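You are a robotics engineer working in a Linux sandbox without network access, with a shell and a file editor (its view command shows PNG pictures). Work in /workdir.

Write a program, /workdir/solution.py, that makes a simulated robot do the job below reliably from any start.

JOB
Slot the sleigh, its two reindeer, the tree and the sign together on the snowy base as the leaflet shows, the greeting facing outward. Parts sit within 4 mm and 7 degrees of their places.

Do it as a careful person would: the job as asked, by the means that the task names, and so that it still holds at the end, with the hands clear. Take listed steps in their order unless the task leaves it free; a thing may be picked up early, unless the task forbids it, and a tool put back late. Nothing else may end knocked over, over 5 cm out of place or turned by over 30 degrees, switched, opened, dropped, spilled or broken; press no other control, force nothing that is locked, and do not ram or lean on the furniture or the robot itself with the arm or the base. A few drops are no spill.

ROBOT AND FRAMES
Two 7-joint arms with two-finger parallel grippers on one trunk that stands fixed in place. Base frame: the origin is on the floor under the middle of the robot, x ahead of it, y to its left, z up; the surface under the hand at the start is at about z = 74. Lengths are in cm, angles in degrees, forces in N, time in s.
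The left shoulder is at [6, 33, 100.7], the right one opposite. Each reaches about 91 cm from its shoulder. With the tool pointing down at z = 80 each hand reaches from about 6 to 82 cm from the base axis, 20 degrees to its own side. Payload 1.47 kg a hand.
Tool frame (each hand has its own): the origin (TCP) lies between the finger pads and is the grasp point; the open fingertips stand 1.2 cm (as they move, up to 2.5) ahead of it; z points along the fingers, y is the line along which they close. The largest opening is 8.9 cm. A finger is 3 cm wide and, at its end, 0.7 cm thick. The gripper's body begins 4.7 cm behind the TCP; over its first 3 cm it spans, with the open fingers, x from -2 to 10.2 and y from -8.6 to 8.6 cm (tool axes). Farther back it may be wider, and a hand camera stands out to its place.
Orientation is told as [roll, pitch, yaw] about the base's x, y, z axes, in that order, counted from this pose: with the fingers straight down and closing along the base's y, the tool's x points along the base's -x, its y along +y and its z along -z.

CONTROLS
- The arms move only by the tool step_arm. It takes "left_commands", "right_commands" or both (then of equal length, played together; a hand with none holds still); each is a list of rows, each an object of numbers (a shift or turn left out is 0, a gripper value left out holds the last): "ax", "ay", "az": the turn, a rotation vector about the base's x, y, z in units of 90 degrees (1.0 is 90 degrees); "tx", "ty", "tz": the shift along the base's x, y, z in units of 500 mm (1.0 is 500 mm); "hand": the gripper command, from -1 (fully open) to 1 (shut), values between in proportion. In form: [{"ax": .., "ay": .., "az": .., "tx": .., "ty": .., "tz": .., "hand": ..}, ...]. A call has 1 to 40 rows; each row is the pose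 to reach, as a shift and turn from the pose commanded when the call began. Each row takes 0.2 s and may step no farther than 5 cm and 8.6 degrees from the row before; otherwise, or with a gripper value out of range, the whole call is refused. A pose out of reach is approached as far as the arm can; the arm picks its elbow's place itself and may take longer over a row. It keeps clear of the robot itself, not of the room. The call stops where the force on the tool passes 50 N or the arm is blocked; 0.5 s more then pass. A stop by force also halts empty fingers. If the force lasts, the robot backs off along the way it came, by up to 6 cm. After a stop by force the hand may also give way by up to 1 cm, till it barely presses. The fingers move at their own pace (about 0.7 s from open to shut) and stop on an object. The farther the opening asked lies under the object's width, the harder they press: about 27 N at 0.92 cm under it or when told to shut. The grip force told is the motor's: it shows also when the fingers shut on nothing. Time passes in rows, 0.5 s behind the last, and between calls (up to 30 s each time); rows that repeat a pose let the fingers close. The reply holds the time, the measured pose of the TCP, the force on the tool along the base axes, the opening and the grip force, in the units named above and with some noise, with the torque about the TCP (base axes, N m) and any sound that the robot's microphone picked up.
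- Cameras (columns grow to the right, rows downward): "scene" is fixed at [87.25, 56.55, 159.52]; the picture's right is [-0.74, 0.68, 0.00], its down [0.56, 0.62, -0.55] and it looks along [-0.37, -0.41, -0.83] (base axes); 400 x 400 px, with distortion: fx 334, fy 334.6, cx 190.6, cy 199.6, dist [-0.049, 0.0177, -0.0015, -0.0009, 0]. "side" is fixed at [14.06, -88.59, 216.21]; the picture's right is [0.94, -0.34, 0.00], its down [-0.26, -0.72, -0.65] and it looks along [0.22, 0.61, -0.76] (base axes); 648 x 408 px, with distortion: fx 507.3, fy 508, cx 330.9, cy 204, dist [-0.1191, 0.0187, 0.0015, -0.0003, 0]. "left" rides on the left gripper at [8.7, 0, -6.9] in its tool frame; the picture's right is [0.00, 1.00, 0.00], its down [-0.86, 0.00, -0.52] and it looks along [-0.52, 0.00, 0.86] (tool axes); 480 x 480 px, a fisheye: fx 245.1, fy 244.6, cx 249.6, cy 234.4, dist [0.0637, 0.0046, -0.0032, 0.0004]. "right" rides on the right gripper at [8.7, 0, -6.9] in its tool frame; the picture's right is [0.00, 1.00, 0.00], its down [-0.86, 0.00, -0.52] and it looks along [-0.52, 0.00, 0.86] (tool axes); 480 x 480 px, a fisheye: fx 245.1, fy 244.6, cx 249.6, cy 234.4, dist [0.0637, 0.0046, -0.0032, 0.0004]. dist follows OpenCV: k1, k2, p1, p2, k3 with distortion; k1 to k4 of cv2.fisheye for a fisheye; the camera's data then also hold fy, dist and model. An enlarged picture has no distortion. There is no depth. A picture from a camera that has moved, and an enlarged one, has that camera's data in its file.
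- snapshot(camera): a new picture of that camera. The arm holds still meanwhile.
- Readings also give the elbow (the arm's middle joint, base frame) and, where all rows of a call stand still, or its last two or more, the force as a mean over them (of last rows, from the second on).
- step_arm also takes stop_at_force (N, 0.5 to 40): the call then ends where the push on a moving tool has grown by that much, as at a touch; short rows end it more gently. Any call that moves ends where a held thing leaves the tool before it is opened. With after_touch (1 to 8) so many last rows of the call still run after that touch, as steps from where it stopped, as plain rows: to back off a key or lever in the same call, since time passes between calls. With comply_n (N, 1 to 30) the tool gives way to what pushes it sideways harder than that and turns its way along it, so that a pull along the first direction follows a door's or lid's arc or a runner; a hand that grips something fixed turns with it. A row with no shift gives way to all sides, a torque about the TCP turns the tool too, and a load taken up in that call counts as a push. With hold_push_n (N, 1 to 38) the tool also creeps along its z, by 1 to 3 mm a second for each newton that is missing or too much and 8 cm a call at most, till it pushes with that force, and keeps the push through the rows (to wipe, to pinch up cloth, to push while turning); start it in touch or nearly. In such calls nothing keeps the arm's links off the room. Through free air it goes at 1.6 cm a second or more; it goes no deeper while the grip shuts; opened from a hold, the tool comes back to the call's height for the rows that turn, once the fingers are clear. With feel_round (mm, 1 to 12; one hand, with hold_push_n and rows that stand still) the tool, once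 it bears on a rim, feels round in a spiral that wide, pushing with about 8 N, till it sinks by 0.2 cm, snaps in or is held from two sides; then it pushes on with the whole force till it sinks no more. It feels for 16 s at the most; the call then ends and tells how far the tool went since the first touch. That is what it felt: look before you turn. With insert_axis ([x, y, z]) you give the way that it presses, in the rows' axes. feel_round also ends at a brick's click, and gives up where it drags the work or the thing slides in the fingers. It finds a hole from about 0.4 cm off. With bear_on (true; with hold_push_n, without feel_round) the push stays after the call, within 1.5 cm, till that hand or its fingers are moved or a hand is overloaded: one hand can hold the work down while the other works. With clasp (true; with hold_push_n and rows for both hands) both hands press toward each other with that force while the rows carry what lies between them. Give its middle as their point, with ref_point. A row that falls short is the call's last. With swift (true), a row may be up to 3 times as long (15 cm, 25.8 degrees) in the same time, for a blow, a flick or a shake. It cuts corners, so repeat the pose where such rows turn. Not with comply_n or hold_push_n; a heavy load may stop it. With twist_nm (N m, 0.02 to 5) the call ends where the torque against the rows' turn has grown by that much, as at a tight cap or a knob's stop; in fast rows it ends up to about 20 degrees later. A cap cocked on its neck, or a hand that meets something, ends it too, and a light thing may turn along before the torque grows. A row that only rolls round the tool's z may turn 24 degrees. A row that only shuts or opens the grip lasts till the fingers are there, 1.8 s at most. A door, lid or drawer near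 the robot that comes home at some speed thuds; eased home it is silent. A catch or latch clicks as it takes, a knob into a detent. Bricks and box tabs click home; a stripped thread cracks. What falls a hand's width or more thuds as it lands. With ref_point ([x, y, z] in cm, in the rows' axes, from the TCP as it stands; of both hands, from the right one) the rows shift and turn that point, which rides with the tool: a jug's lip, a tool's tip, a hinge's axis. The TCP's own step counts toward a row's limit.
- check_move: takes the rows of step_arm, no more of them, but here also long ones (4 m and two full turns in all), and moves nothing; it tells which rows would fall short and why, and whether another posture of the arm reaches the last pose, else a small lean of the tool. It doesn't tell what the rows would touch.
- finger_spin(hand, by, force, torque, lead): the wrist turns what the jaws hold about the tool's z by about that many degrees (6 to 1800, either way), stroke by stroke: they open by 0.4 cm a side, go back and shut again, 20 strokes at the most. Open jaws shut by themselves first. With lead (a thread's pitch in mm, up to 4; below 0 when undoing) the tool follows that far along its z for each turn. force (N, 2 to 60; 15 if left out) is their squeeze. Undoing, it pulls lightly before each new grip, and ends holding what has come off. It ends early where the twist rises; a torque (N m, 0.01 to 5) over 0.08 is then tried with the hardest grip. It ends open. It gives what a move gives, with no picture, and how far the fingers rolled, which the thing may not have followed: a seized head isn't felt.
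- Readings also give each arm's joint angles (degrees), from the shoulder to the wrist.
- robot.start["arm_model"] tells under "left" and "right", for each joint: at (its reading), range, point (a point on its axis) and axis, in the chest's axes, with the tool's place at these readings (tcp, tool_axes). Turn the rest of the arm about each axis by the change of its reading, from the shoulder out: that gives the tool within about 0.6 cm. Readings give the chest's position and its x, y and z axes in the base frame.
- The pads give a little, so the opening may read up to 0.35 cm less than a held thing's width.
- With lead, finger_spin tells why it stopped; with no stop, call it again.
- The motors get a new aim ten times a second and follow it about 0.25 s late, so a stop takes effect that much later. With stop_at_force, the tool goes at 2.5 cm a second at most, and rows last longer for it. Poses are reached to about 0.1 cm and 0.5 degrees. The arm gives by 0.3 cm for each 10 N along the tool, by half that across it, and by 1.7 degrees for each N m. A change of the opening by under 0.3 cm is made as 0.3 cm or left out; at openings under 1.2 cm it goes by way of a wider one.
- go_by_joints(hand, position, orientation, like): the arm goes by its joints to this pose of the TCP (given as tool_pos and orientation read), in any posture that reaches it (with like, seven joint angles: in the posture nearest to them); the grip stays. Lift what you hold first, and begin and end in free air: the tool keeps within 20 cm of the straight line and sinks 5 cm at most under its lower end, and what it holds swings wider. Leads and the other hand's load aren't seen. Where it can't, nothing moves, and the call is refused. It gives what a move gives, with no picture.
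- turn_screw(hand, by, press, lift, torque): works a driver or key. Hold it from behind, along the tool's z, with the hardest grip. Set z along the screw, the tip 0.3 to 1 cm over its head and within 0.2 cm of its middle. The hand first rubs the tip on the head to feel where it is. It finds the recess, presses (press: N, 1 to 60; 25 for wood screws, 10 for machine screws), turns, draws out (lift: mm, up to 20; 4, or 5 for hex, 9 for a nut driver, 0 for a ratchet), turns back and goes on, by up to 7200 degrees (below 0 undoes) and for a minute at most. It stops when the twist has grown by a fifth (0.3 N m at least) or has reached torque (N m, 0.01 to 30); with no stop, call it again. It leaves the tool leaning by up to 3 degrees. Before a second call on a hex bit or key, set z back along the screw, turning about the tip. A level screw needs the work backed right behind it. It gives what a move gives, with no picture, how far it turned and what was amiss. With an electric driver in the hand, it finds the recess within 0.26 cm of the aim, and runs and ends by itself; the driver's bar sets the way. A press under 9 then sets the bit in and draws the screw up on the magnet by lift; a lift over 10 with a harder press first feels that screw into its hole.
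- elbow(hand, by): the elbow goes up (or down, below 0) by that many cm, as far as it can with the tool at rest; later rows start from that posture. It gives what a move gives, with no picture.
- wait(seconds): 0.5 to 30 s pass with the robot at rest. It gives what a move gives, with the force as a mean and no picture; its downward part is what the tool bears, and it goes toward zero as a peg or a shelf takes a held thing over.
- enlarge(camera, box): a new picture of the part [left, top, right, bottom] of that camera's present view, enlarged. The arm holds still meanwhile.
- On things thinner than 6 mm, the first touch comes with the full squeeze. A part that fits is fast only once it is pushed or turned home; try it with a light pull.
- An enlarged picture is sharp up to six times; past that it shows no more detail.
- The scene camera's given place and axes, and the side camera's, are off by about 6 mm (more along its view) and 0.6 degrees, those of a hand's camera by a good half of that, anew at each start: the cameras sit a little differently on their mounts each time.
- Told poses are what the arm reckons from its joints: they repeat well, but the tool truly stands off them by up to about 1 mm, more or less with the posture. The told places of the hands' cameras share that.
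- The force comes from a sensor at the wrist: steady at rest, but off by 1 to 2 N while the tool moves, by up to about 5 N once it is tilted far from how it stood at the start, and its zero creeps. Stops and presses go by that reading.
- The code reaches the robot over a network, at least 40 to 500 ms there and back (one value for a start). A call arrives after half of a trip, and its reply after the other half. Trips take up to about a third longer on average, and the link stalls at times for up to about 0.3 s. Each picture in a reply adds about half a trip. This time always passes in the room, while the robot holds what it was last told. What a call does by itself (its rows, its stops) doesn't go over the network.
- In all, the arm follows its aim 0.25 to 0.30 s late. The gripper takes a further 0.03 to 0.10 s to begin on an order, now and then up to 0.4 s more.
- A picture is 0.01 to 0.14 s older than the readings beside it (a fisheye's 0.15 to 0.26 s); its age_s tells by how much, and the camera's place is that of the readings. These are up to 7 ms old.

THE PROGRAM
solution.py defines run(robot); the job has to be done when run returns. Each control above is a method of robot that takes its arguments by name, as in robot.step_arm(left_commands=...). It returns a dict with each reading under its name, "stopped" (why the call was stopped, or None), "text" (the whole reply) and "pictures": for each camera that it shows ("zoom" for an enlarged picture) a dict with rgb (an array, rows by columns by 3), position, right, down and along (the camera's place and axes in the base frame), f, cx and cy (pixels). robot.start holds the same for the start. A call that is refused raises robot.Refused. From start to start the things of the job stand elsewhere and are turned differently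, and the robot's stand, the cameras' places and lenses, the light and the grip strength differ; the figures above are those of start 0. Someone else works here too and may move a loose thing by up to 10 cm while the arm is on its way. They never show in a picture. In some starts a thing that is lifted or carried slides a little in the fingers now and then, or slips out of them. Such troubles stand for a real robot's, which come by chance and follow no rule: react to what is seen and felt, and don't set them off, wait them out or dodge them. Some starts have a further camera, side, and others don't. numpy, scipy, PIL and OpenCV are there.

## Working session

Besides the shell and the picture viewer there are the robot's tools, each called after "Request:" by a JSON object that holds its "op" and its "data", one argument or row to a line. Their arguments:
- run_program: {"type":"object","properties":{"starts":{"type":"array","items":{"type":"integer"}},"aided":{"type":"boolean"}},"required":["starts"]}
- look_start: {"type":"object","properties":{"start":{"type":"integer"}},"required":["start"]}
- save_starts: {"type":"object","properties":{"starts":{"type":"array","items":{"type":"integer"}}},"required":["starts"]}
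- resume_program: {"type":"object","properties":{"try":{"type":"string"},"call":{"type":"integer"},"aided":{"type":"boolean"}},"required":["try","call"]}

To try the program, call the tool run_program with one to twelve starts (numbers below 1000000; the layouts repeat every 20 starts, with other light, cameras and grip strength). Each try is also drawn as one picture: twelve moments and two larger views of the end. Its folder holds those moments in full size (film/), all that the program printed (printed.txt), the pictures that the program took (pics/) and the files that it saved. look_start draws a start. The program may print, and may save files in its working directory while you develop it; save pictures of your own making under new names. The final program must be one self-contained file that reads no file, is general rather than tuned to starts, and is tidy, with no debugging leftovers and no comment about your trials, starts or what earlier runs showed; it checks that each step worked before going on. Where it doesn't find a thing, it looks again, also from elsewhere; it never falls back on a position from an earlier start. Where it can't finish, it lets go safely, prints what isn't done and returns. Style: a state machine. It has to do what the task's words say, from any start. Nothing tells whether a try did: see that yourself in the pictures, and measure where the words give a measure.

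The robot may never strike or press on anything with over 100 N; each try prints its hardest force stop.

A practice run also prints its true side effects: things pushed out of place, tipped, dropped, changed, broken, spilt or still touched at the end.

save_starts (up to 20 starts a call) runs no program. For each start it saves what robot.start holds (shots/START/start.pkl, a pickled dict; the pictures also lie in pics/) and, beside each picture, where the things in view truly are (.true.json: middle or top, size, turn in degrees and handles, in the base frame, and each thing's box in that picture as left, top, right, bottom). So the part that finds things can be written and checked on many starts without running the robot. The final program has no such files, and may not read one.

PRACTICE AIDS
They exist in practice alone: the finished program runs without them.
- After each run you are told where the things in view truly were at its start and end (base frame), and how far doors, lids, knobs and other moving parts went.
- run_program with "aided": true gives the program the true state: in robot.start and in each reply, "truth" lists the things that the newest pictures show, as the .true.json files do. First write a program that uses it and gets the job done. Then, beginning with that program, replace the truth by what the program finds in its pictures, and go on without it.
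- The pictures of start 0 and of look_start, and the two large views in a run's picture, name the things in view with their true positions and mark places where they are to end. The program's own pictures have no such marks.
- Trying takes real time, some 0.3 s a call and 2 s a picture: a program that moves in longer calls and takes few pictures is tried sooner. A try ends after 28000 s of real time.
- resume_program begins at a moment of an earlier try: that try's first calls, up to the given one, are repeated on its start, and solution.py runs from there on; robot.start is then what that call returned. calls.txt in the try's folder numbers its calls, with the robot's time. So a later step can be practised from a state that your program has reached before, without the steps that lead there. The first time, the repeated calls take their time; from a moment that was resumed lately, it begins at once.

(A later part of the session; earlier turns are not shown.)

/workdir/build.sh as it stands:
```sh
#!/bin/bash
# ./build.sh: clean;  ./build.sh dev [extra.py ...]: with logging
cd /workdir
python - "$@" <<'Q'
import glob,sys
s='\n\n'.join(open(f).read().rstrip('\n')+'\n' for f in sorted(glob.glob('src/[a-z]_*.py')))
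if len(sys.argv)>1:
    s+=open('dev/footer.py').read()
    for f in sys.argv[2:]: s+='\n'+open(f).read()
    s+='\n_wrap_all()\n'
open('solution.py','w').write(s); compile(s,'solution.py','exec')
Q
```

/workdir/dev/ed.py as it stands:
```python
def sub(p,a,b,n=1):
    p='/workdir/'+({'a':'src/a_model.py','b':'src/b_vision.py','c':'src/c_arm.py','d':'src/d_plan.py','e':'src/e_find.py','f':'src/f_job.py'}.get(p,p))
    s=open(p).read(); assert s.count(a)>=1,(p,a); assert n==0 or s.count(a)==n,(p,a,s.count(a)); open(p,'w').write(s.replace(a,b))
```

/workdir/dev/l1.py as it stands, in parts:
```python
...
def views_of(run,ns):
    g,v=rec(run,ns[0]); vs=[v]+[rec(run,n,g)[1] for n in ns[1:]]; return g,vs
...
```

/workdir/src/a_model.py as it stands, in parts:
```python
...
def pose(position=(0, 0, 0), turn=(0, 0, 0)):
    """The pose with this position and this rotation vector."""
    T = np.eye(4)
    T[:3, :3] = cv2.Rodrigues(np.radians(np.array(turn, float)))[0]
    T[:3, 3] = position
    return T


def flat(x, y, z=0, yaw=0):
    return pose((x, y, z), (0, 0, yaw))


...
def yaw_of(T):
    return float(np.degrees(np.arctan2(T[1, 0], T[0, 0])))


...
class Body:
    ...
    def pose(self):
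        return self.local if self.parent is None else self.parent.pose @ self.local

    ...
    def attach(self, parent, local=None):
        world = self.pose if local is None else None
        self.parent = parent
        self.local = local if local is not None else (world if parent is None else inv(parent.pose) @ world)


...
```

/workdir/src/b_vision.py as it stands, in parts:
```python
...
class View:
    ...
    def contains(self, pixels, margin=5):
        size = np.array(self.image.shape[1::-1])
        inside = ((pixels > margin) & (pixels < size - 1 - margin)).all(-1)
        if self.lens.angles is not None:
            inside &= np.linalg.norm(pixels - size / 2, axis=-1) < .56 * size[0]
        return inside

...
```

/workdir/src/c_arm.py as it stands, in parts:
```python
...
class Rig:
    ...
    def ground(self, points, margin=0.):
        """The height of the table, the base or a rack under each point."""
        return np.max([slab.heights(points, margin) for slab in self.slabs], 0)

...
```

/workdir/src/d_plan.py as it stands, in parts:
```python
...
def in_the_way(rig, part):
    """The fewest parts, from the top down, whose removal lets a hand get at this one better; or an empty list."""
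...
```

```bash
cd /workdir && cat dev/d10.py; echo ------; cat dev/d7.py; echo -----; cat p3.py | head -70; cat dev/ed.py
```

```text
from l1 import *
g,vs=views_of('027_start71',range(80,84)); p=g.parts[4]; spot=np.array([45.15,-3.7,76]); p.last_pose=flat(45.15,-3.7,82,30); p.parent=p.local=None
refit(g,g.base,vs,spot); print(locate(g,p,vs,spot)); print(inv(g.base.pose)@p.pose)
print('direct',plan_direct(g,p)); print('fetch',[(round(w,2),pl.arm.side,pl.width,tilt_of(p.pose@pl.grasp)) for w,pl in itertools.islice(ways_to_fetch(g,p),4)])
H=list(itertools.islice(towing_poses(g,p),5)); print([(round(c,1),a.side,apply(inv(g.base.pose),apply(T,(0,0,2.5))),tilt_of(T)) for c,a,T in H])
t=plan_tow(g,p); print(t and (t[0].side,t[2]@g.base.pose[:3,:3]))
print([(q.name,g.parts.index(q)) for q in in_the_way(g,p)])
for x in (-4,-2.4,0,2):
    p.attach(g.base,flat(x,0,.15)); t=plan_tow(g,p); print('flat',x,access(g,p),t and t[2]@g.base.pose[:3,:3])
------
from l1 import *
ims=[]
for run,n,k,spot in (('025_start48',187,13,[34.4,4.9,76]),('024_start53',277,13,[31.8,15.3,76])):
    g,vs=views_of(run,range(n,n+4)); p=g.parts[k]; p.last_pose=flat(*spot); p.parent=p.local=None; spot=np.array(spot)
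    for q in g.parts:
        if q.parent is g.base and abs(q.local-q.goal).max()<1e-9: q.local=q.goal
    refit(g,g.base,vs,spot); t=time.time()
    print(locate(g,p,vs,spot),p.centre,apply(inv(g.base.pose),p.centre),'%.0f s'%(time.time()-t)); t=time.time()
    print('access',access(g,p),'%.0f s'%(time.time()-t)); t=time.time()
    S=in_the_way(g,p); print([(q.name,g.parts.index(q)) for q in S],'%.0f s'%(time.time()-t),access(g,p,S))
    ims+=[cropv(g,v,p,90,2) for v in vs]
save('s.png',ims,4)
-----
def sub(p,a,b,n=1):
    p='/workdir/'+({'a':'src/a_model.py','b':'src/b_vision.py','c':'src/c_arm.py','d':'src/d_plan.py','e':'src/e_find.py','f':'src/f_job.py'}.get(p,p))
    s=open(p).read(); assert s.count(a)>=1,(p,a); assert n==0 or s.count(a)==n,(p,a,s.count(a)); open(p,'w').write(s.replace(a,b))cat: p3.py: No such file or directory
```

```bash
cd /workdir && cat src/f_job.py
```

```text
# ------------------------------------------------------------------ the job

PATIENCE, RECOVERIES, FAILURES = 20, 7, 3
HOME_GAP = 0.08


def descent(T, height, aside=(0, 0), fade=1., gentle=()):
    """Rows down to T from this height; they are short near the gentle heights, where a touch may come.

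    They keep to one side of T by the given shift, which fades out below the given height.
    """
    poses = []
    while True:
        poses.append(flat(*np.multiply(aside, np.clip(height / fade, 0, 1)), height) @ T)
        if height <= 0:
            return poses[:1] + poses + [T, T]
        height = max(height - (.15 if any(-.3 < height - h < .45 for h in gentle) else .4), 0)


def beside(arm, T, distance):
    """The pose shifted along its closing line, toward the shoulder."""
    return shifted(T, T[:3, 1] * distance * np.sign(T[:3, 1] @ (arm.shoulder - T[:3, 3])))


def backed_off(T, distance):
    return T @ flat(0, 0, -distance)


def lower_onto(arm, T, top):
    """Goes over T and comes down on it, gently from where the fingertips pass this height, unless that is blocked."""
    height, way = max(top + arm.hang([T]) + 1 - T[2, 3], 1), way_out(T)
    above = shifted(T, way * height / way[2])
    over = at_height(above, max(arm.pose[2, 3], above[2, 3]))
    arm.must(arm.go(arm.line(arm.pose, over) + arm.line(over, above, pace=2.5)))
    while True:
        poses = descent(T, height, way[:2] * height / way[2], height)
        stopped = arm.follow([arm.leaned(P, min(arm.slack(T) - .1, 1)) for P in poses], stop_at_force=5)
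        left = arm.pose[2, 3] - T[2, 3]
        if left < (.15 if stopped else .4):
            return
        if left > height - .4:
            raise Trouble(stopped or 'the ' + arm.side + ' arm fell short')
        height = left


def touch_down(arm, T):
    """Goes on down from T until the fingertips touch."""
    arm.follow([raised(T, -depth) for depth in np.linspace(.05, .6, 12)], stop_at_force=2.5)


def withdraw(arm, opening):
    """Opens the fingers, draws them off, and steps aside for a look."""
    arm.held = None
    arm.grip(opening)
    start = arm.aim
    way = way_out(start)
    up = shifted(start, way * max(arm.clear_height(start) - start[2, 3], 2) / way[2])
    arm.must(arm.follow(arm.line(start, up, pace=2) + arm.line(up, at_height(beside(arm, up, 7), up[2, 3]))))


def set_free(arm):
    """Takes an empty hand that is down among things up out of them."""
    if arm.held is None and arm.pose[2, 3] < arm.clear_height(arm.pose) - 1:
        withdraw(arm, min(arm.rounded_width + 1.5, FULL_OPENING))


def closes_on(arm, width):
    """Closes the fingers firmly on this width. Returns whether they stopped on something there."""
    arm.grip(max(width - 1.1, 0))
    return abs(arm.width - width + .05) < .13 if width == PLY else abs(arm.width - width + .15) < .5


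def take_hold(rig, arm, slab, grasp):
    """Closes the fingers on the base's part or the rack's rails. Returns False if the slab is no longer there."""
    T = slab.pose @ grasp
    arm.other.park()
    arm.travel(at_height(beside(arm, T, 4.5), arm.clear_height(T)), opening_for(handle_width(slab)))
    if not sight(rig, arm, slab, apply(slab.pose, grasp[:3, 3] * [1, 1, 0])):
        find_again(rig, arm, slab)
        return False
    top = near(rig.obstacles(), T[:3, 3], 3)[:, 2].max(initial=slab.pose[2, 3] + RAIL_HEIGHT)
    lower_onto(arm, slab.pose @ grasp, top)
    if not closes_on(arm, handle_width(slab)):
        raise Trouble('the fingers found no hold on the ' + slab.name)
    return True


def drag(arm, slab, target):
    """Slides the base or a rack, which the hand holds, over the table to the target."""
    start, grasp = slab.pose, inv(slab.pose) @ arm.aim
    shift, turn = difference(target, start)
    path = between(start, target, int(np.linalg.norm(shift) / .45 + abs(turn[2]) / 1.5) + 2)
    try:
        arm.follow([T @ grasp for T in path + path[-1:]], stop_at_force=20)
    finally:
        moved = arm.pose @ inv(grasp)
        slab.local = flat(*moved[:2, 3], start[2, 3], yaw_of(moved))
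        slab.drawn += start[0, 3] - moved[0, 3]


def shift_rack(rig, rack, distance):
    """Slides a rack away from the robot by this distance, and finds where it then stands."""
    arm, _, grasp = plan_slide(rig, rack, flat(distance, 0) @ rack.pose)
    if take_hold(rig, arm, rack, grasp):
        drag(arm, rack, flat(distance, 0) @ rack.pose)
        withdraw(arm, opening_for(handle_width(rack)))
        if not sight(rig, arm, rack, apply(rack.pose, grasp[:3, 3] * [1, 1, 0])):
            find_again(rig, arm, rack)


class Job:
    """The state machine. Each state is a method that returns the next state, or None at the end."""

    def __init__(self, robot):
        self.rig = Rig(robot)
        self.todo, self.failed, self.aside = list(self.rig.parts), [], []
        self.uncalibrated = list(self.rig.arms.values())
        self.visits = collections.Counter()
        self.part = self.plan = self.sighted = self.meeting = None
        self.lean, self.catches, self.inspections = (0, 0), 0, 0

    def run(self):
        state = self.stretch
        while state is not None:
            self.visits[state, self.part] += 1
            patient = self.tries(state) <= (RECOVERIES if state == self.recover else PATIENCE)
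            try:
                state = state() if patient else self.give_up()
            except Dropped as trouble:
                print('Trouble:', trouble)
                state = self.choose
            except Trouble as trouble:
                print('Trouble:', trouble)
                state = self.recover
        left = self.failed + self.todo
        print('Not done: ' + ', '.join(part.name for part in left) if left else 'All parts are in place.')

    @property
    def arm(self):
        return self.plan.arm

    @property
    def holder(self):
        return next((arm for arm in self.rig.arms.values() if arm.held is not None), None)

    @property
    def seated(self):
        """The tool's pose when the held part is home."""
        return self.rig.base.pose @ self.plan.goal @ inv(self.part.local)

    def tries(self, state):
        return self.visits[state, self.part]

    def places(self):
        """The points over the base that are still to be reached, each with its arm; the next one comes first."""
        arms = {part: self.rig.arms[part.rack.side] for part in [self.part] + self.todo}
        arms[self.part] = self.arm.other if self.plan.goal is None else self.arm
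        return [(arm, apply(part.goal, part.top) + (part.travel + 1) * UP) for part, arm in arms.items()]

    def base_is_far(self):
        """Whether sliding the base helps: for all places once it has a first part to hold it by, later at need."""
        base, places, plan = self.rig.base, self.places(), self.plan
        mounted = len(self.rig.parts) - len(self.todo + self.failed)
        if mounted == 0 or self.aside or self.tries(self.draw_base) >= 3:
            return False
        if mounted > 1 and plan.goal is not None:
            if plan.arm.slack(raised(base.pose @ plan.goal @ plan.grasp, self.part.travel + 1)) > 1:
                return False
        urgent = places if mounted == 1 else places[:1]
        excess = overreach(base.pose, urgent)
        return excess > 1 and overreach(base_target(self.rig, places), urgent) + 1 < excess

    def rack_excess(self):
        """By how much the rack that bears the next part stands too far off."""
        part, rack = self.part, self.part.parent
        if rack not in self.rig.racks.values() or self.tries(self.draw_rack) > 3:
            return 0
        point = apply(part.local, part.top - 2 * UP) if part.shelved else apply(part.local, part.middle) + 2 * UP
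        return overreach(rack.pose, [(self.rig.arms[rack.side], point)])

    def redo(self, parts):
        """Puts parts that have left their places back at the head of the list."""
        self.todo = [part for part in parts if part not in self.todo] + self.todo

    def post_watcher(self, swing=0):
        seated = self.rig.base.pose @ self.plan.goal @ self.plan.grasp @ flat(0, 0, 0, swing)
        watch(self.arm.other, seated[:3, 3], seated[:3, 1])

    # -- getting ready

    def stretch(self):
        """Brings both arms into an easy posture."""
        for arm in self.rig.arms.values():
            arm.unwind()
        return self.choose

    def choose(self):
        """Decides what comes next; parts are taken in the leaflet's order."""
        if any(slab.local is None for slab in self.rig.slabs):
            return self.survey
        if self.uncalibrated:
            return self.calibrate
        ready = self.aside or [part for part in self.todo if not set(part.mates) & set(self.todo + self.failed)]
        if not ready:
            self.part = None
            return self.inspect if self.inspections < 3 else self.restore
        self.part = part = ready[0]
        if not part.shelved and self.sighted is not part:
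            return self.seek
        if self.rack_excess() > .5:
            return self.draw_rack
        self.plan = plan_direct(self.rig, part) or plan_relay(self.rig, part)
        if self.plan is None or len(part.missed) > 2 + 2 * self.tries(self.tow):
            return self.tow
        return self.draw_base if self.base_is_far() else self.approach

    def survey(self):
        """Finds the base and both racks, and the table's near edge."""
        rig, views = self.rig, []
        for lookout in LOOKOUTS:
            for arm in rig.arms.values():
                arm.travel(arm.on_own_side(*lookout))
            views += [arm.snapshot() for arm in rig.arms.values()]
            missing = [slab for slab in rig.slabs if slab.local is None and not search(rig, slab, views[-2:])]
            if not missing:
                rig.edge = table_edge(TableMap(views, TABLE_Z, xs=(10, 45))) or rig.edge
                rig.far = rig.base.far_end
                return self.choose
        raise Trouble('the ' + missing[0].name + ' is not to be seen')

    def calibrate(self):
        """Finds how one hand's camera sits on its mount."""
        arm = self.uncalibrated[-1]
        if calibrate(self.rig, arm):
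            self.uncalibrated.pop()
        else:
            find_again(self.rig, arm, self.rig.base)
        return self.choose

    def draw_base(self):
        """Slides the base to where the arms reach the places on it, by a part that is then checked like a new one."""
        rig, base = self.rig, self.rig.base
        target, self.sighted = base_target(rig, self.places()), None
        arm, part, grasp = plan_slide(rig, base, target)
        if not take_hold(rig, arm, base, grasp):
            return self.choose
        self.part, self.plan = part, Plan(arm, PLY, inv(part.local) @ grasp, part.goal)
        self.todo.insert(0, part)
        self.lean, self.catches = (0, 0), 0
        arm.take(part, self.plan.grasp)
        drag(arm, base, target)
        self.post_watcher()
        return self.gauge if sight(rig, arm, base, apply(base.pose, part.goal[:3, 3])) else self.lift

    def draw_rack(self):
        """Slides a rack nearer until the arm reaches the next part."""
        self.sighted = None
        shift_rack(self.rig, self.part.parent, -self.rack_excess() - .5)
        return self.choose

    # -- slotting one part in

    def approach(self):
        """Goes over the part and finds just where it stands in its rack."""
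        rig, arm, part = self.rig, self.arm, self.part
        pick = part.pose @ self.plan.grasp
        arm.travel(at_height(beside(arm, pick, 4.5), arm.clear_height(pick)), opening_for(self.plan.width))
        if not part.shelved:
            return self.grip
        if self.plan.goal is not None:
            self.post_watcher()
        view = sight(rig, arm, part.rack, part.centre)
        if view is None:
            find_again(rig, arm, part.rack)
            return self.choose
        if fit([view], [part], rig.scene, slider(part, (0, 1)), (.5, .1), (1.5, 0)).share() > .55:
            return self.grip
        part.lose()
        return self.choose

    def grip(self):
        """Takes the part and lifts it off."""
        rig, arm, part, self.sighted = self.rig, self.arm, self.part, None
        pick, shelved, part.shelved = part.pose @ self.plan.grasp, part.shelved, False
        around = apply(part.pose, part.rim) if shelved else near(rig.obstacles(), pick[:3, 3], 12)
        part.missed.append(self.plan.grasp)
        lower_onto(arm, pick, around[:, 2].max())
        if self.plan.width != PLY and headroom(rig, pick, self.plan.width) < .1:
            touch_down(arm, pick)
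        if not closes_on(arm, self.plan.width):
            raise Trouble('the fingers did not close on the ' + part.name)
        slotted = part.is_slotted(rig.base)
        arm.take(part, self.plan.grasp)
        if slotted and self.plan.goal is not None and part not in self.aside:
            self.plan = self.plan._replace(goal=min(part.goals, key=lambda goal: abs(rig.base.pose @ goal - part.pose).sum()))
            self.post_watcher()
            return self.insert
        arm.must(arm.move(shifted(pick, (1.5 + slotted * part.travel) * way_out(pick)), pace=.5))
        if self.plan.width == PLY:
            part.missed.pop()
        return self.carry

    def carry(self):
        """Brings the part over its place; finds just where that is, and how the part sits between the pads."""
        rig, arm, part = self.rig, self.arm, self.part
        if part in self.aside:
            return self.put_down
        if self.plan.goal is None:
            return self.meet
        T = self.seated
        if arm.slack(raised(T, part.travel)) < -2:
            return self.put_down
        arm.travel(at_height(T, max(arm.clear_height(T), T[2, 3] + part.travel + 2)))
        self.post_watcher()
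        if not sight(rig, arm, rig.base, apply(rig.base.pose, self.plan.goal[:3, 3])):
            find_again(rig, arm, rig.base)
            return self.carry
        view = side_view(rig, arm.other, part.centre - 4 * UP, 190)
        if view is not None:
            fit_slip(rig, arm, view)
        if not can_place(rig, part, self.plan.width, inv(part.local), self.plan.goal, 0):
            self.plan = self.plan._replace(goal=None)
            return self.meet
        return self.read if part.name == 'sign' else self.aim

    def read(self):
        """Looks whether the greeting on the held sign faces outward, and has it turned round if not."""
        rig, arm, sign = self.rig, self.arm, self.part
        for swing in (0, 35, -35):
            self.post_watcher(swing)
            view = side_view(rig, arm.other, sign.centre - 3 * UP)
            facing = greeting_side(rig, view, sign) if view is not None and fit_slip(rig, arm, view) is not None else 0
            if facing:
                break
        if facing >= 0:
            self.post_watcher()
            return self.aim
        sign.local = sign.local @ flat(0, 0, 0, 180)
        if abs(arm.roll_at(self.seated)) > 155:
            self.plan = self.plan._replace(goal=None)
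        return self.carry

    def aim(self):
        """Lowers the part to just above its slots and looks once more, also at how its mates lean."""
        rig, arm, part, goal = self.rig, self.arm, self.part, self.plan.goal
        hover = raised(self.seated, part.travel + 1)
        arm.must(arm.follow(arm.line(arm.pose, hover, pace=2) + [hover]))
        focus = apply(rig.base.pose, goal[:3, 3])
        view = arm.look(focus)
        if not refit(rig, rig.base, [view], focus) and self.tries(self.aim) % 3:
            return self.carry
        side, leans = side_view(rig, arm.other, part.centre), []
        if side is not None:
            fit_slip(rig, arm, side)
        axes, priors = ((0, 1, 5), (.15, .15, 2)) if part.name == 'seat' else ((1, 3, 5), (.1, .3, .3))
        fit([view], [part], rig.scene, slider(part, axes, part.middle), priors)
        for mate in part.mates:
            mate.local, joint = mate.goal, raised(goal, part.depth)[:3, 3]
            match = fit([view] + [side] * (side is not None), [mate], rig.scene, slider(mate, (0, 3), (0, 0, .45)),
                        (.1 if mate.mates else .02, 1.5), (0, 2.5))
            leans.append(apply(mate.local @ inv(mate.goal), joint) - joint)
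            mate.local = mate.goal
            if match.count() > 60 and match.share() < .25:
                mate.lose()
                self.redo([mate])
                return self.put_down
        self.lean, self.catches = (rig.base.pose[:3, :3] @ np.mean(leans or [0 * UP], 0))[:2], 0
        return self.insert

    def insert(self):
        """Slides the part down until it is home or catches."""
        T, part = raised(self.seated, HOME_GAP), self.part
        way = descent(T, self.arm.pose[2, 3] - T[2, 3], self.lean, part.depth, (part.travel + .1, part.depth + .1, .1))
        self.arm.follow(way, stop_at_force=6)
        return self.gauge

    def gauge(self):
        """Looks from the side whether the part is home, or has given way between the pads."""
        view = side_view(self.rig, self.arm.other, self.part.centre)
        slip = fit_slip(self.rig, self.arm, view) if view is not None else None
        shift, angle = self.part.misfit(self.rig.base)
        if abs(shift[:2]).max() > .7:
            return self.lift
        if shift[2] < .25 and angle < 3:
            return self.release
        return self.insert if slip is not None and slip > .25 else self.feel

    def feel(self):
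        """Feels round for the slot where the part has caught; where that does not help, it aims anew."""
        arm, base, start = self.arm, self.rig.base, self.arm.pose
        self.catches += 1
        if self.catches > 3:
            return self.lift
        arm.step([{}] * 2, hold_push_n=9, feel_round=3 if self.catches < 3 else 5, insert_axis=[0, 0, -1])
        shift = (arm.pose - start)[:3, 3]
        if shift[2] < -.2:
            base.local = flat(*shift[:2]) @ base.local
        return self.insert

    def lift(self):
        """Draws a part that will not go home out again, to aim anew or, after that, to take it afresh."""
        arm = self.arm
        height = self.seated[2, 3] + self.part.travel + 2
        arm.must(arm.move(at_height(arm.aim, max(height, arm.aim[2, 3])), pace=.6))
        return self.carry if self.tries(self.lift) % 3 else self.put_down

    def release(self):
        """Lets go and draws the hand clear."""
        self.part.goal = self.plan.goal
        self.part.attach(self.rig.base, self.part.goal)
        withdraw(self.arm, opening_for(self.plan.width))
        return self.check

    def check(self):
        """Looks from above and from the side whether the part sits in its place."""
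        rig, part = self.rig, self.part
        views = [sight(rig, self.arm, rig.base, part.centre), side_view(rig, self.arm.other, part.centre)]
        views = [view for view in views if view is not None]
        if sits_right(rig, part, views):
            self.todo.remove(part)
        self.redo(knocked_off(rig, views))
        return self.choose

    # -- passing a part from hand to hand

    def meet(self):
        """Brings the held part to where the other hand can take it by a grasp that fits."""
        rig, giver, part = self.rig, self.arm, self.part
        giver.other.park()
        giver.travel(at_height(giver.pose, giver.clear_height(giver.pose)))
        fit_load(rig, giver, [giver.look(part.centre, 380)])
        meeting = plan_meeting(rig, giver, part, inv(part.local), self.plan.width)
        if meeting is None:
            return self.put_down
        _, self.meeting, T = meeting
        giver.travel(T @ inv(part.local))
        lookout = beside(giver.other, backed_off(T @ self.meeting.grasp, 13), 12 if self.plan.width == PLY else 0)
        giver.other.travel(lookout, opening_for(self.meeting.width) + .8)
        return self.hand_over

    def hand_over(self):
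        """The other hand looks, closes in and takes the part; then the first lets go."""
        rig, giver, part, plan = self.rig, self.arm, self.part, self.meeting
        taker, pinched = plan.arm, self.plan.width == PLY
        views = [giver.look(part.centre, 380), taker.look(part.centre, 260)]
        if not (fit_load(rig, giver, views) or pinched):
            return self.back_away
        ways = [backed_off(part.pose @ plan.grasp, distance) for distance in (12, 7)]
        taker.must(taker.follow(taker.line(taker.pose, ways[0], pace=2) + taker.line(*ways, pace=2) + ways[1:]))
        known = fit_load(rig, giver, views + [taker.look(part.centre, 260)]) or pinched
        if not (known and hands_clear(inv(part.local), self.plan.width, plan.grasp, plan.width, .1)):
            return self.back_away
        T = part.pose @ plan.grasp
        way = [backed_off(T, distance) for distance in np.r_[7, np.linspace(7, 0, 15), 0]]
        if taker.follow(way, stop_at_force=4):
            return self.back_away
        giver.held = None
        if not closes_on(taker, plan.width):
            giver.held = part
            return self.back_away
        opening, self.plan = opening_for(self.plan.width), plan
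        taker.take(part, plan.grasp)
        giver.grip(opening)
        giver.must(giver.move(backed_off(giver.aim, 12), pace=1.5))
        giver.park()
        return self.carry

    def back_away(self):
        """Takes the other hand off a part that it could not take."""
        taker = self.arm.other
        taker.grip(opening_for(self.meeting.width) + .8)
        taker.must(taker.move(backed_off(self.part.pose @ self.meeting.grasp, 15), pace=1.5))
        return self.meet if self.tries(self.back_away) % 2 else self.put_down

    # -- when something has gone wrong

    def recover(self):
        """Frees the hands and brings them into an easy posture; a held part stays held."""
        for arm in sorted(self.rig.arms.values(), key=lambda arm: arm.held is not None):
            set_free(arm)
            arm.unwind()
        if self.holder is None:
            return self.choose
        return self.carry if self.holder.held in self.todo else self.put_down

    def seek(self):
        """Looks for a part that is not where it ought to be: where it last was, then farther and farther off."""
        rig, part = self.rig, self.part
        part.lose()
        last = apply(part.last_pose, part.middle)
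        spots = [last] + [last + [x, y, 0] for x, y in ((-13, 0), (0, 13), (0, -13), (9, 0))]
        for spot in spots + sorted((slab.pose[:3, 3] for slab in rig.slabs), key=lambda spot: np.linalg.norm(spot - last)):
            views = look_round(rig, spot)
            self.redo(knocked_off(rig, views))
            for lost in sorted(self.todo, key=lambda other: other is not part):
                if lost.local is None:
                    locate(rig, lost, views, spot)
            if part.local is not None:
                if part.is_home(rig.base) and part not in self.aside:
                    part.attach(rig.base, part.goal)
                    self.todo.remove(part)
                well_seen = np.linalg.norm((part.centre - spot)[:2]) < 10 or np.linalg.norm(part.centre - last) < 1
                self.sighted = part if well_seen else None
                return self.choose
        return self.give_up

    def tow(self):
        """Draws a part that no hand can take, under the shut fingertips, to where there is more room."""
        rig, part, self.sighted = self.rig, self.part, None
        loose = not part.shelved and not part.is_slotted(rig.base)
        plan = plan_tow(rig, part) if loose and self.tries(self.tow) % 4 else None
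        if plan is None:
            return self.make_room if part.parent is rig.base or self.tries(self.postpone) else self.postpone
        arm, T, shift = plan
        arm.other.park()
        arm.travel(at_height(T, arm.clear_height(T)), 0)
        lower_onto(arm, T, near(rig.obstacles(), T[:3, 3], 12)[:, 2].max())
        stages = int(np.linalg.norm(shift) / 2) + 1
        for stage in range(stages):
            start = arm.pose
            way = [start] * (1 if stage else 6) + arm.line(start, shifted(start, shift / stages), pace=.4)
            if arm.follow(way, hold_push_n=6, stop_at_force=18) or headroom(rig, arm.pose, 0) < PLY / 3:
                break
        part.attach(None, shifted(part.pose, (arm.pose - T)[:3, 3] * [1, 1, 0]))
        arm.must(arm.move(raised(arm.pose, 1.5), pace=1))
        return self.choose

    def make_room(self):
        """Has the parts that hem this one in laid aside, and then the part itself."""
        stack = in_the_way(self.rig, self.part) if len(self.aside) < 2 and self.tries(self.make_room) < 4 else []
        if not stack:
            return self.postpone
        self.redo(stack[::-1])
        self.aside = stack + [self.part]
        return self.choose

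    def postpone(self):
        """Leaves a part that no hand can get at until the others are out of the racks."""
        self.aside = []
        if self.tries(self.postpone) > 2:
            return self.give_up
        self.todo.remove(self.part)
        self.todo.append(self.part)
        return self.choose

    def put_down(self):
        """Lays the held part on a free spot of the table."""
        rig, arm = self.rig, self.holder
        part, spot = arm.held, free_spot(rig, arm)
        arm.other.park()
        T = tool_at(spot, yaw_and_tilt(arm.pose)[0])
        T = raised(T, arm.hang([T]) - .5)
        arm.travel(raised(T, 4))
        arm.follow(descent(T, 4), stop_at_force=3)
        part.attach(None)
        self.aside = [other for other in self.aside if other is not part]
        withdraw(arm, opening_for(min(arm.width, 7.8)))
        return self.choose

    def give_up(self):
        """Leaves the present part undone and goes on with the others, or ends."""
        self.aside = []
        if self.part in self.todo:
            self.todo.remove(self.part)
            self.failed.append(self.part)
            self.visits.clear()
            if len(self.failed) < FAILURES:
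                return self.recover
        return None if self.tries(self.finish) > 1 else self.finish

    # -- ending

    def inspect(self):
        """Looks the whole scene over from both sides; parts that are off go back on the list."""
        rig, views = self.rig, []
        for arm in rig.arms.values():
            for end in (-9, 9):
                focus = apply(rig.base.pose, (end, 0, 3))
                hover_over(arm, focus, 90 * np.sign(end), 34, 25)
                if not views and not sight(rig, arm, rig.base, focus):
                    find_again(rig, arm, rig.base)
                    return self.inspect
                views.append(side_view(rig, arm, focus, 260))
            arm.park()
        views = [view for view in views if view is not None]
        off = [part for part in rig.parts if part not in self.todo + self.failed and not sits_right(rig, part, views, True)]
        self.redo(off)
        self.inspections += 1 if off else 3
        return self.choose

    def restore(self):
        """Slides the racks back to where they stood."""
        for rack in self.rig.racks.values():
            if rack.drawn > 2:
                shift_rack(self.rig, rack, rack.drawn)
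                return self.restore
        return self.finish

    def finish(self):
        """Lets go of whatever is held and parks the arms."""
        self.part = None
        self.failed, self.todo = self.failed + self.todo, []
        for arm in self.rig.arms.values():
            set_free(arm)
        if self.holder is not None:
            self.put_down()
        for arm in self.rig.arms.values():
            arm.park()
        return None


def run(robot):
    Job(robot).run()
```

```bash
cd /workdir && ls dev; cat dev/p3.py dev/h_drop2.py dev/S.sh dev/l1.py
```

```text
S.sh
ba0.py
ba1.py
ba2.py
ba3.py
base0.py
base1.py
c1.py
c2.py
chk1.py
d10.py
d5.py
d6.py
d7.py
d8.py
d8b.py
d9.py
e1.py
e2.py
e3.py
e4.py
ed.py
footer.py
g1.py
g2.py
h_cand.py
h_drop.py
h_drop2.py
h_exp.py
h_go.py
h_move.py
h_state.py
h_x.py
ins.py
ins.sh
kin0.py
l0.py
l1.py
l2.py
l3.py
l4.py
l5.py
lf0.py
lf1.py
lf2.py
lib.py
loc.py
loc2.py
look1.py
mc.py
mc2.py
mc3.py
mc4.py
mkstate.py
o2.py
o3.py
outl.py
p1.py
p2.py
p3.py
q1.py
q10.py
q11.py
q2.py
q3.py
q4.py
q5.py
q6.py
q7.py
q8.py
q9.py
raw.py
rawc.py
reach1.py
s1.py
show.py
stitch.py
sum.py
t1.py
t2.py
t3.py
t4.py
t5.py
t6.py
t7.py
t8.py
t9.py
v2.py
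vis0.py
wallo.py
x1.py
x2.py
x3.py
x4.py
z1.py
from lib import *
for n in map(int,sys.argv[1:]):
    j,g=layout(n); out=[]; b0=np.r_[g.base.pose[:2,3],yaw_of(g.base.pose)]
    for k,p in enumerate(g.parts):
        j.part=p
        if j.rack_excess()>.5: p.rack.local=flat(-j.rack_excess()-.5,0)@p.rack.local
        j.plan=pl=plan_direct(g,p)
        if pl is None: out.append('%d NOPLAN'%k); p.attach(g.base,p.goal); j.todo.remove(p); continue
        if j.base_is_far(): g.base.local=base_target(g,j.places()); j.plan=pl=plan_direct(g,p); out.append('slide%d'%k)
        a=pl.arm; T=g.base.pose@pl.goal@pl.grasp
        o=a.other; got=[]; o.travel=got.append; watch(o,T[:3,3],T[:3,1]); W=got[0] if got else o.pose; o.body.local=W; look=unit((T-W@CAMERA_MOUNT)[:3,3]*[1,1,0])
        ask=np.degrees(np.arccos(abs(look@unit(T[:3,1]*[1,1,0])))); gap=gap_to_line(apply(W,[[0,0,0],[0,0,-WRIST_BACK]]),a.shoulder,T[:3,3])
        if ask>62 or o.strain(W)>1.5 or gap<17 or a.strain(raised(T,3))>1: out.append('%d:ask%d st%.1f gap%d/w%.1f'%(k,ask,o.strain(W),gap,a.strain(raised(T,3))))
        p.goal=pl.goal; p.attach(g.base,pl.goal); j.todo.remove(p)
    print(n,b0.round(),np.r_[g.base.pose[:2,3],yaw_of(g.base.pose)].round(),' | '.join(out),flush=True)
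# practice harness: lets parts fall on the way or just over their places, to exercise the recovery
_travel = Arm.travel; _H = dict(done=collections.Counter())
_S['cap'] = 1700
_ODDS = [.3, .4, .35, .35, .7, .5, .5, .15, .15, .15, .15, .45, .45, .5, .5, .4, .4, .5, .5]
def _setup(arm):
    if 'rng' not in _H:
        st = arm.rig.robot.start; r = _H['rng'] = np.random.default_rng(int(st['pictures']['left']['rgb'].astype(int).sum()) % 100000)
        _H['set'] = {k: 'aim' if r.random() < .75 else 'carry' for k in range(19) if r.random() < _ODDS[k]}; log('DROPSET', _H['set'])
def _due(arm, state):
    _setup(arm); k = _S['part']
    if arm.held is not None and _S.get('state') == state and _H['set'].get(k) == state and not _H['done'][k]:
        _H['done'][k] += 1; return True
def _fall(arm): w = arm.held_width; arm.grip(w + 1); arm.grip(0)
def _htravel(self, T, opening=None):
    if _due(self, 'carry'):
        a = _H['rng'].uniform(.6, 1.0)
        self.other.make_way(self.pose[:3, 3], T[:3, 3])
        up = at_height(self.pose, self.clear_height(T)); rows = self.line(self.pose, up, pace=3); over = self.line(up, at_height(T, up[2, 3]), self.joints[6])
        self.follow(rows + over[:int(a * len(over)) + 1]); _fall(self)
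    return _travel(self, T, opening)
Arm.travel = _htravel
_aim = Job.aim
def _haim(self):
    arm = self.arm
    if _due(arm, 'aim'):
        r = _H['rng']; hover = raised(self.seated, self.part.travel + 1); up = r.uniform(0, 1) * (arm.pose[2, 3] - hover[2, 3])
        T = shifted(hover, np.r_[r.normal(size=2) * .25, up]) @ pose(turn=(r.normal() * 2, r.normal() * 7, 0))
        arm.follow(arm.line(arm.pose, T, pace=2)); _fall(arm)
    return _aim(self)
Job.aim = _haim
#!/bin/bash
cd /workdir; python dev/sum.py "$@" | sed -e 's/([^)]*s[01]\.[0-9]*)//g' -e 's/<TROUBLE the [a-z ]* slipped out>/DROP/g' -e 's/agcmiurk/OK/g' -e 's/agc meet  hand_over cmiurk/RELAY/g' | fold -w 230
from lib import *
def views_of(run,ns):
    g,v=rec(run,ns[0]); vs=[v]+[rec(run,n,g)[1] for n in ns[1:]]; return g,vs
def truth_near(v,p):
    c=[t for t in v.rec['truth'] or [] if p.name.rstrip('s') in t['name']]
    m=apply(p.pose,p.middle); return min(c,key=lambda t:np.linalg.norm(t['centre']-m)) if c else None
def cropv(g,v,p,h=60,k=2):
    c=v.pixels(apply(p.pose,p.middle)); im=overlay(v,[p],g.scene,k); x,y=(np.clip(c,h,480-h)*k).astype(int); return im[y-h*k:y+h*k,x-h*k:x+h*k]
if __name__=='__main__':
  ims=[]
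  for run,n in (('012_start10',92),('012_start20',38),('012_start32',32),('012_start32',58),('012_start34',77),('012_start10',77)):
    g,vs=views_of(run,range(n,n+4)); p=g.parts[vs[0].rec['part']]; t=time.time()
    sil=[Silhouette(v,p,g.scene) for v in vs]; t1=time.time(); L=likely_poses(p,sil,6); print(run,p.name,len(crossings(sil)),'%.1f %.1f'%(t1-t,time.time()-t1))
    res=[]
    for sc,T in L:
        p.attach(None,T); m=fit(vs,[p],g.scene,slider(p,range(6),p.middle),(.3,.3,.3,6,6,6),reach=5)
        print('   %.2f'%sc,m.x,'share %.2f'%m.share(),m.count(),apply(p.pose,p.middle),'tilt %.0f'%np.degrees(np.arccos(abs(p.pose[2,:3]@p.normal))),'up',p.pose[:3,2].round(2),'low %.2f'%apply(p.pose,p.rim)[:,2].min()); res.append((m.share()+sc/4,p.pose))
    p.attach(None,max(res,key=lambda r:r[0])[1]); t=truth_near(vs[-1],p); print('   true',t and (t['centre'],t['tilt'],t['foot_top_z']))
    ims+=[cropv(g,v,p,50) for v in vs]
  save('s.png',ims,8)
```

```bash
cd /workdir/dev && export PYTHONDONTWRITEBYTECODE=1 OMP_NUM_THREADS=1 && python - <<'Q'
from ed import sub
sub('d','''    slope, solid = np.linalg.norm(part.pose[:2, :3] @ part.normal), part.contains(others)
''','''    slope, overlap = np.linalg.norm(part.pose[:2, :3] @ part.normal), part.contains(others).sum()
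''')
sub('d','''        solid = solid | part.contains(others - run * way) if run > .5 else part.contains(others - run * way)
''','')
sub('d','''                or (rig.ground(moved) - moved[:, 2]).max() > step):''','''                or part.contains(others - run * way).sum() > 1.5 * overlap + 2
                or (rig.ground(moved) - moved[:, 2]).max() > step):''')
sub('d',"heading + yaw_of(part.rack.pose))","heading + yaw_of((part.parent or part.rack).pose))")
sub('d',"if len(stack) < 5 and","if len(stack) < 7 and")
Q
cd /workdir; ./build.sh dev; cd dev; head -30 lib.py; time python d10.py
```

```text
import sys,glob,pickle,json,time,os
import numpy as np
np.set_printoptions(precision=3,suppress=True,linewidth=200)
for _f in sorted(glob.glob('/workdir/src/[a-z]_*.py')): exec(compile(open(_f).read(),_f,'exec'))
def load(pat): return [pickle.load(open(f,'rb')) for f in sorted(glob.glob(pat))]
def toolT(r,h):
    T=np.eye(4); T[:3,:3]=Rotation.from_euler('xyz',r[h+'_orientation'],degrees=True).as_matrix(); T=T@DOWN; T[:3,3]=r[h+'_tool_pos']; return T
class FakeArm:
    def __init__(s,six=np.zeros(6)): s.mount_error=twist(np.array(six,float))
CAL0={'left':FakeArm([-0.231,-0.424,-0.075,0.19,-0.791,-0.135]),'right':FakeArm([-0.254,0.194,0.498,-0.026,-0.208,0.221])}
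def handbody(r,h):
    b=Body(h+' hand',hand_solids(r[h+'_width']),2); b.local=toolT(r,h); return b
def mkview(p,arms=CAL0,r=None):
    r=r or p['read']; h=min(('left','right'),key=lambda h:np.linalg.norm((toolT(r,h)@CAMERA_MOUNT)[:3,3]-p['position']))
    v=View(p,arms[h],toolT(r,h),[handbody(r,k) for k in('left','right')]); v.rgb=p['rgb']; v.side=h; return v
def overlay(v,targets,scene,k=2,gamma=.8):
    im=cv2.resize(((v.rgb/255.)**gamma*255).astype(np.uint8),None,fx=k,fy=k,interpolation=cv2.INTER_CUBIC)
    e=Edges(v,targets,scene)
    if len(e):
        o,f=e.measure(3)
        for p,a,b in zip(e.pixels,o,f):
            cv2.circle(im,tuple(np.rint(((p+.5)*k-.5)*16).astype(int)),12,(0,255,0) if b and abs(a)<.7 else (255,255,0) if b and abs(a)<1.5 else (255,0,0),-1,cv2.LINE_AA,4)
    return im
def save(name,ims,n=2):
    ims=list(ims)
    while len(ims)%n: ims.append(ims[0]*0)
    cv2.imwrite('/workdir/tmp/'+name,np.vstack([np.hstack(ims[i:i+n]) for i in range(0,len(ims),n)])[...,::-1])
def world():
    base=make_base(); racks={s:make_rack(s) for s in('left','right')}
    parts=[Part(k,racks[r],a,b,c) for k,r,a,b,c in LEAFLET]; return base,racks,parts
True
[[ 0.476  0.002 -0.88  -1.514]
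 [-0.035  0.999 -0.017  0.216]
 [ 0.879  0.039  0.475  2.578]
 [ 0.     0.     0.     1.   ]]
direct None
fetch [(np.float64(0.1), 'left', np.float64(0.3), np.float64(28.49027848013765)), (np.float64(0.1), 'right', np.float64(0.3), np.float64(28.49027848013765)), (np.float64(0.1), 'right', np.float64(0.3), np.float64(28.49027848013765)), (np.float64(-2.44), 'left', np.float64(0.3), np.float64(28.49027848013765))]
[(np.float64(0.1), 'left', array([-1.489,  0.664,  5.24 ]), np.float64(0.0)), (np.float64(0.1), 'left', array([-1.489,  0.664,  5.24 ]), np.float64(0.0)), (np.float64(0.1), 'right', array([-1.489,  0.664,  5.24 ]), np.float64(0.0)), (np.float64(0.5), 'left', array([-1.581,  2.469,  5.235]), np.float64(0.0)), (np.float64(0.5), 'left', array([-1.581,  2.469,  5.235]), np.float64(0.0))]
('left', array([-0.875, -1.516,  0.   ]))
[]
flat -4 0 None
flat -2.4 0 None
flat 0 1 [9. 0. 0.]
flat 2 1 [6. 0. 0.]
real	3m20.436s
user	3m17.416s
sys	0m0.576s
```

```bash
cd /workdir/dev && export PYTHONDONTWRITEBYTECODE=1 OMP_NUM_THREADS=1 && cat > d11.py <<'Q'
from l1 import *
g,vs=views_of('027_start71',range(80,81)); p=g.parts[4]
for x in (-4,-2.4):
    t0=time.time(); p.attach(g.base,flat(x,0,.15)); S=in_the_way(g,p); print('flat',x,[(q.name,g.parts.index(q)) for q in S],'%.0f s'%(time.time()-t0),flush=True)
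Q
(time python d11.py) > /tmp/d11.txt 2>&1 &
cd /workdir/dev; (time python d7.py) 2>&1 | tail -12; wait; cat /tmp/d11.txt
```

```text
True [34.424  4.925 77.792] [12.961  0.006  2.206] 25 s
access 0 7 s
[('body', 11), ('leg', 8)] 20 s 2
True [31.841 15.305 75.726] [15.828  0.333  0.15 ] 6 s
access 0 15 s
[('body', 11), ('leg', 8)] 83 s 1

real	2m57.080s
user	2m53.855s
sys	0m1.854s
flat -4 [('bearer', 3), ('bearer', 2), ('wall', 1)] 85 s
Traceback (most recent call last):
  File "/workdir/dev/d11.py", line 4, in <module>
    t0=time.time(); p.attach(g.base,flat(x,0,.15)); S=in_the_way(g,p); print('flat',x,[(q.name,g.parts.index(q)) for q in S],'%.0f s'%(time.time()-t0),flush=True)
                                                      ~~~~~~~~~~^^^^^
  File "/workdir/src/d_plan.py", line 377, in in_the_way
    for stack in sorted(stacks, key=lambda stack: (len(stack), sum(map(gaps.get, stack))))[:30 * (before < 2)]:
                 ~~~~~~^^^^^^^^^^^^^^^^^^^^^^^^^^^^^^^^^^^^^^^^^^^^^^^^^^^^^^^^^^^^^^^^^^^
  File "/workdir/src/d_plan.py", line 377, in <lambda>
    for stack in sorted(stacks, key=lambda stack: (len(stack), sum(map(gaps.get, stack))))[:30 * (before < 2)]:
                                                               ~~~^^^^^^^^^^^^^^^^^^^^^^
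TypeError: unsupported operand type(s) for +: 'float' and 'NoneType'

real	1m49.324s
user	1m47.964s
sys	0m0.066s
```

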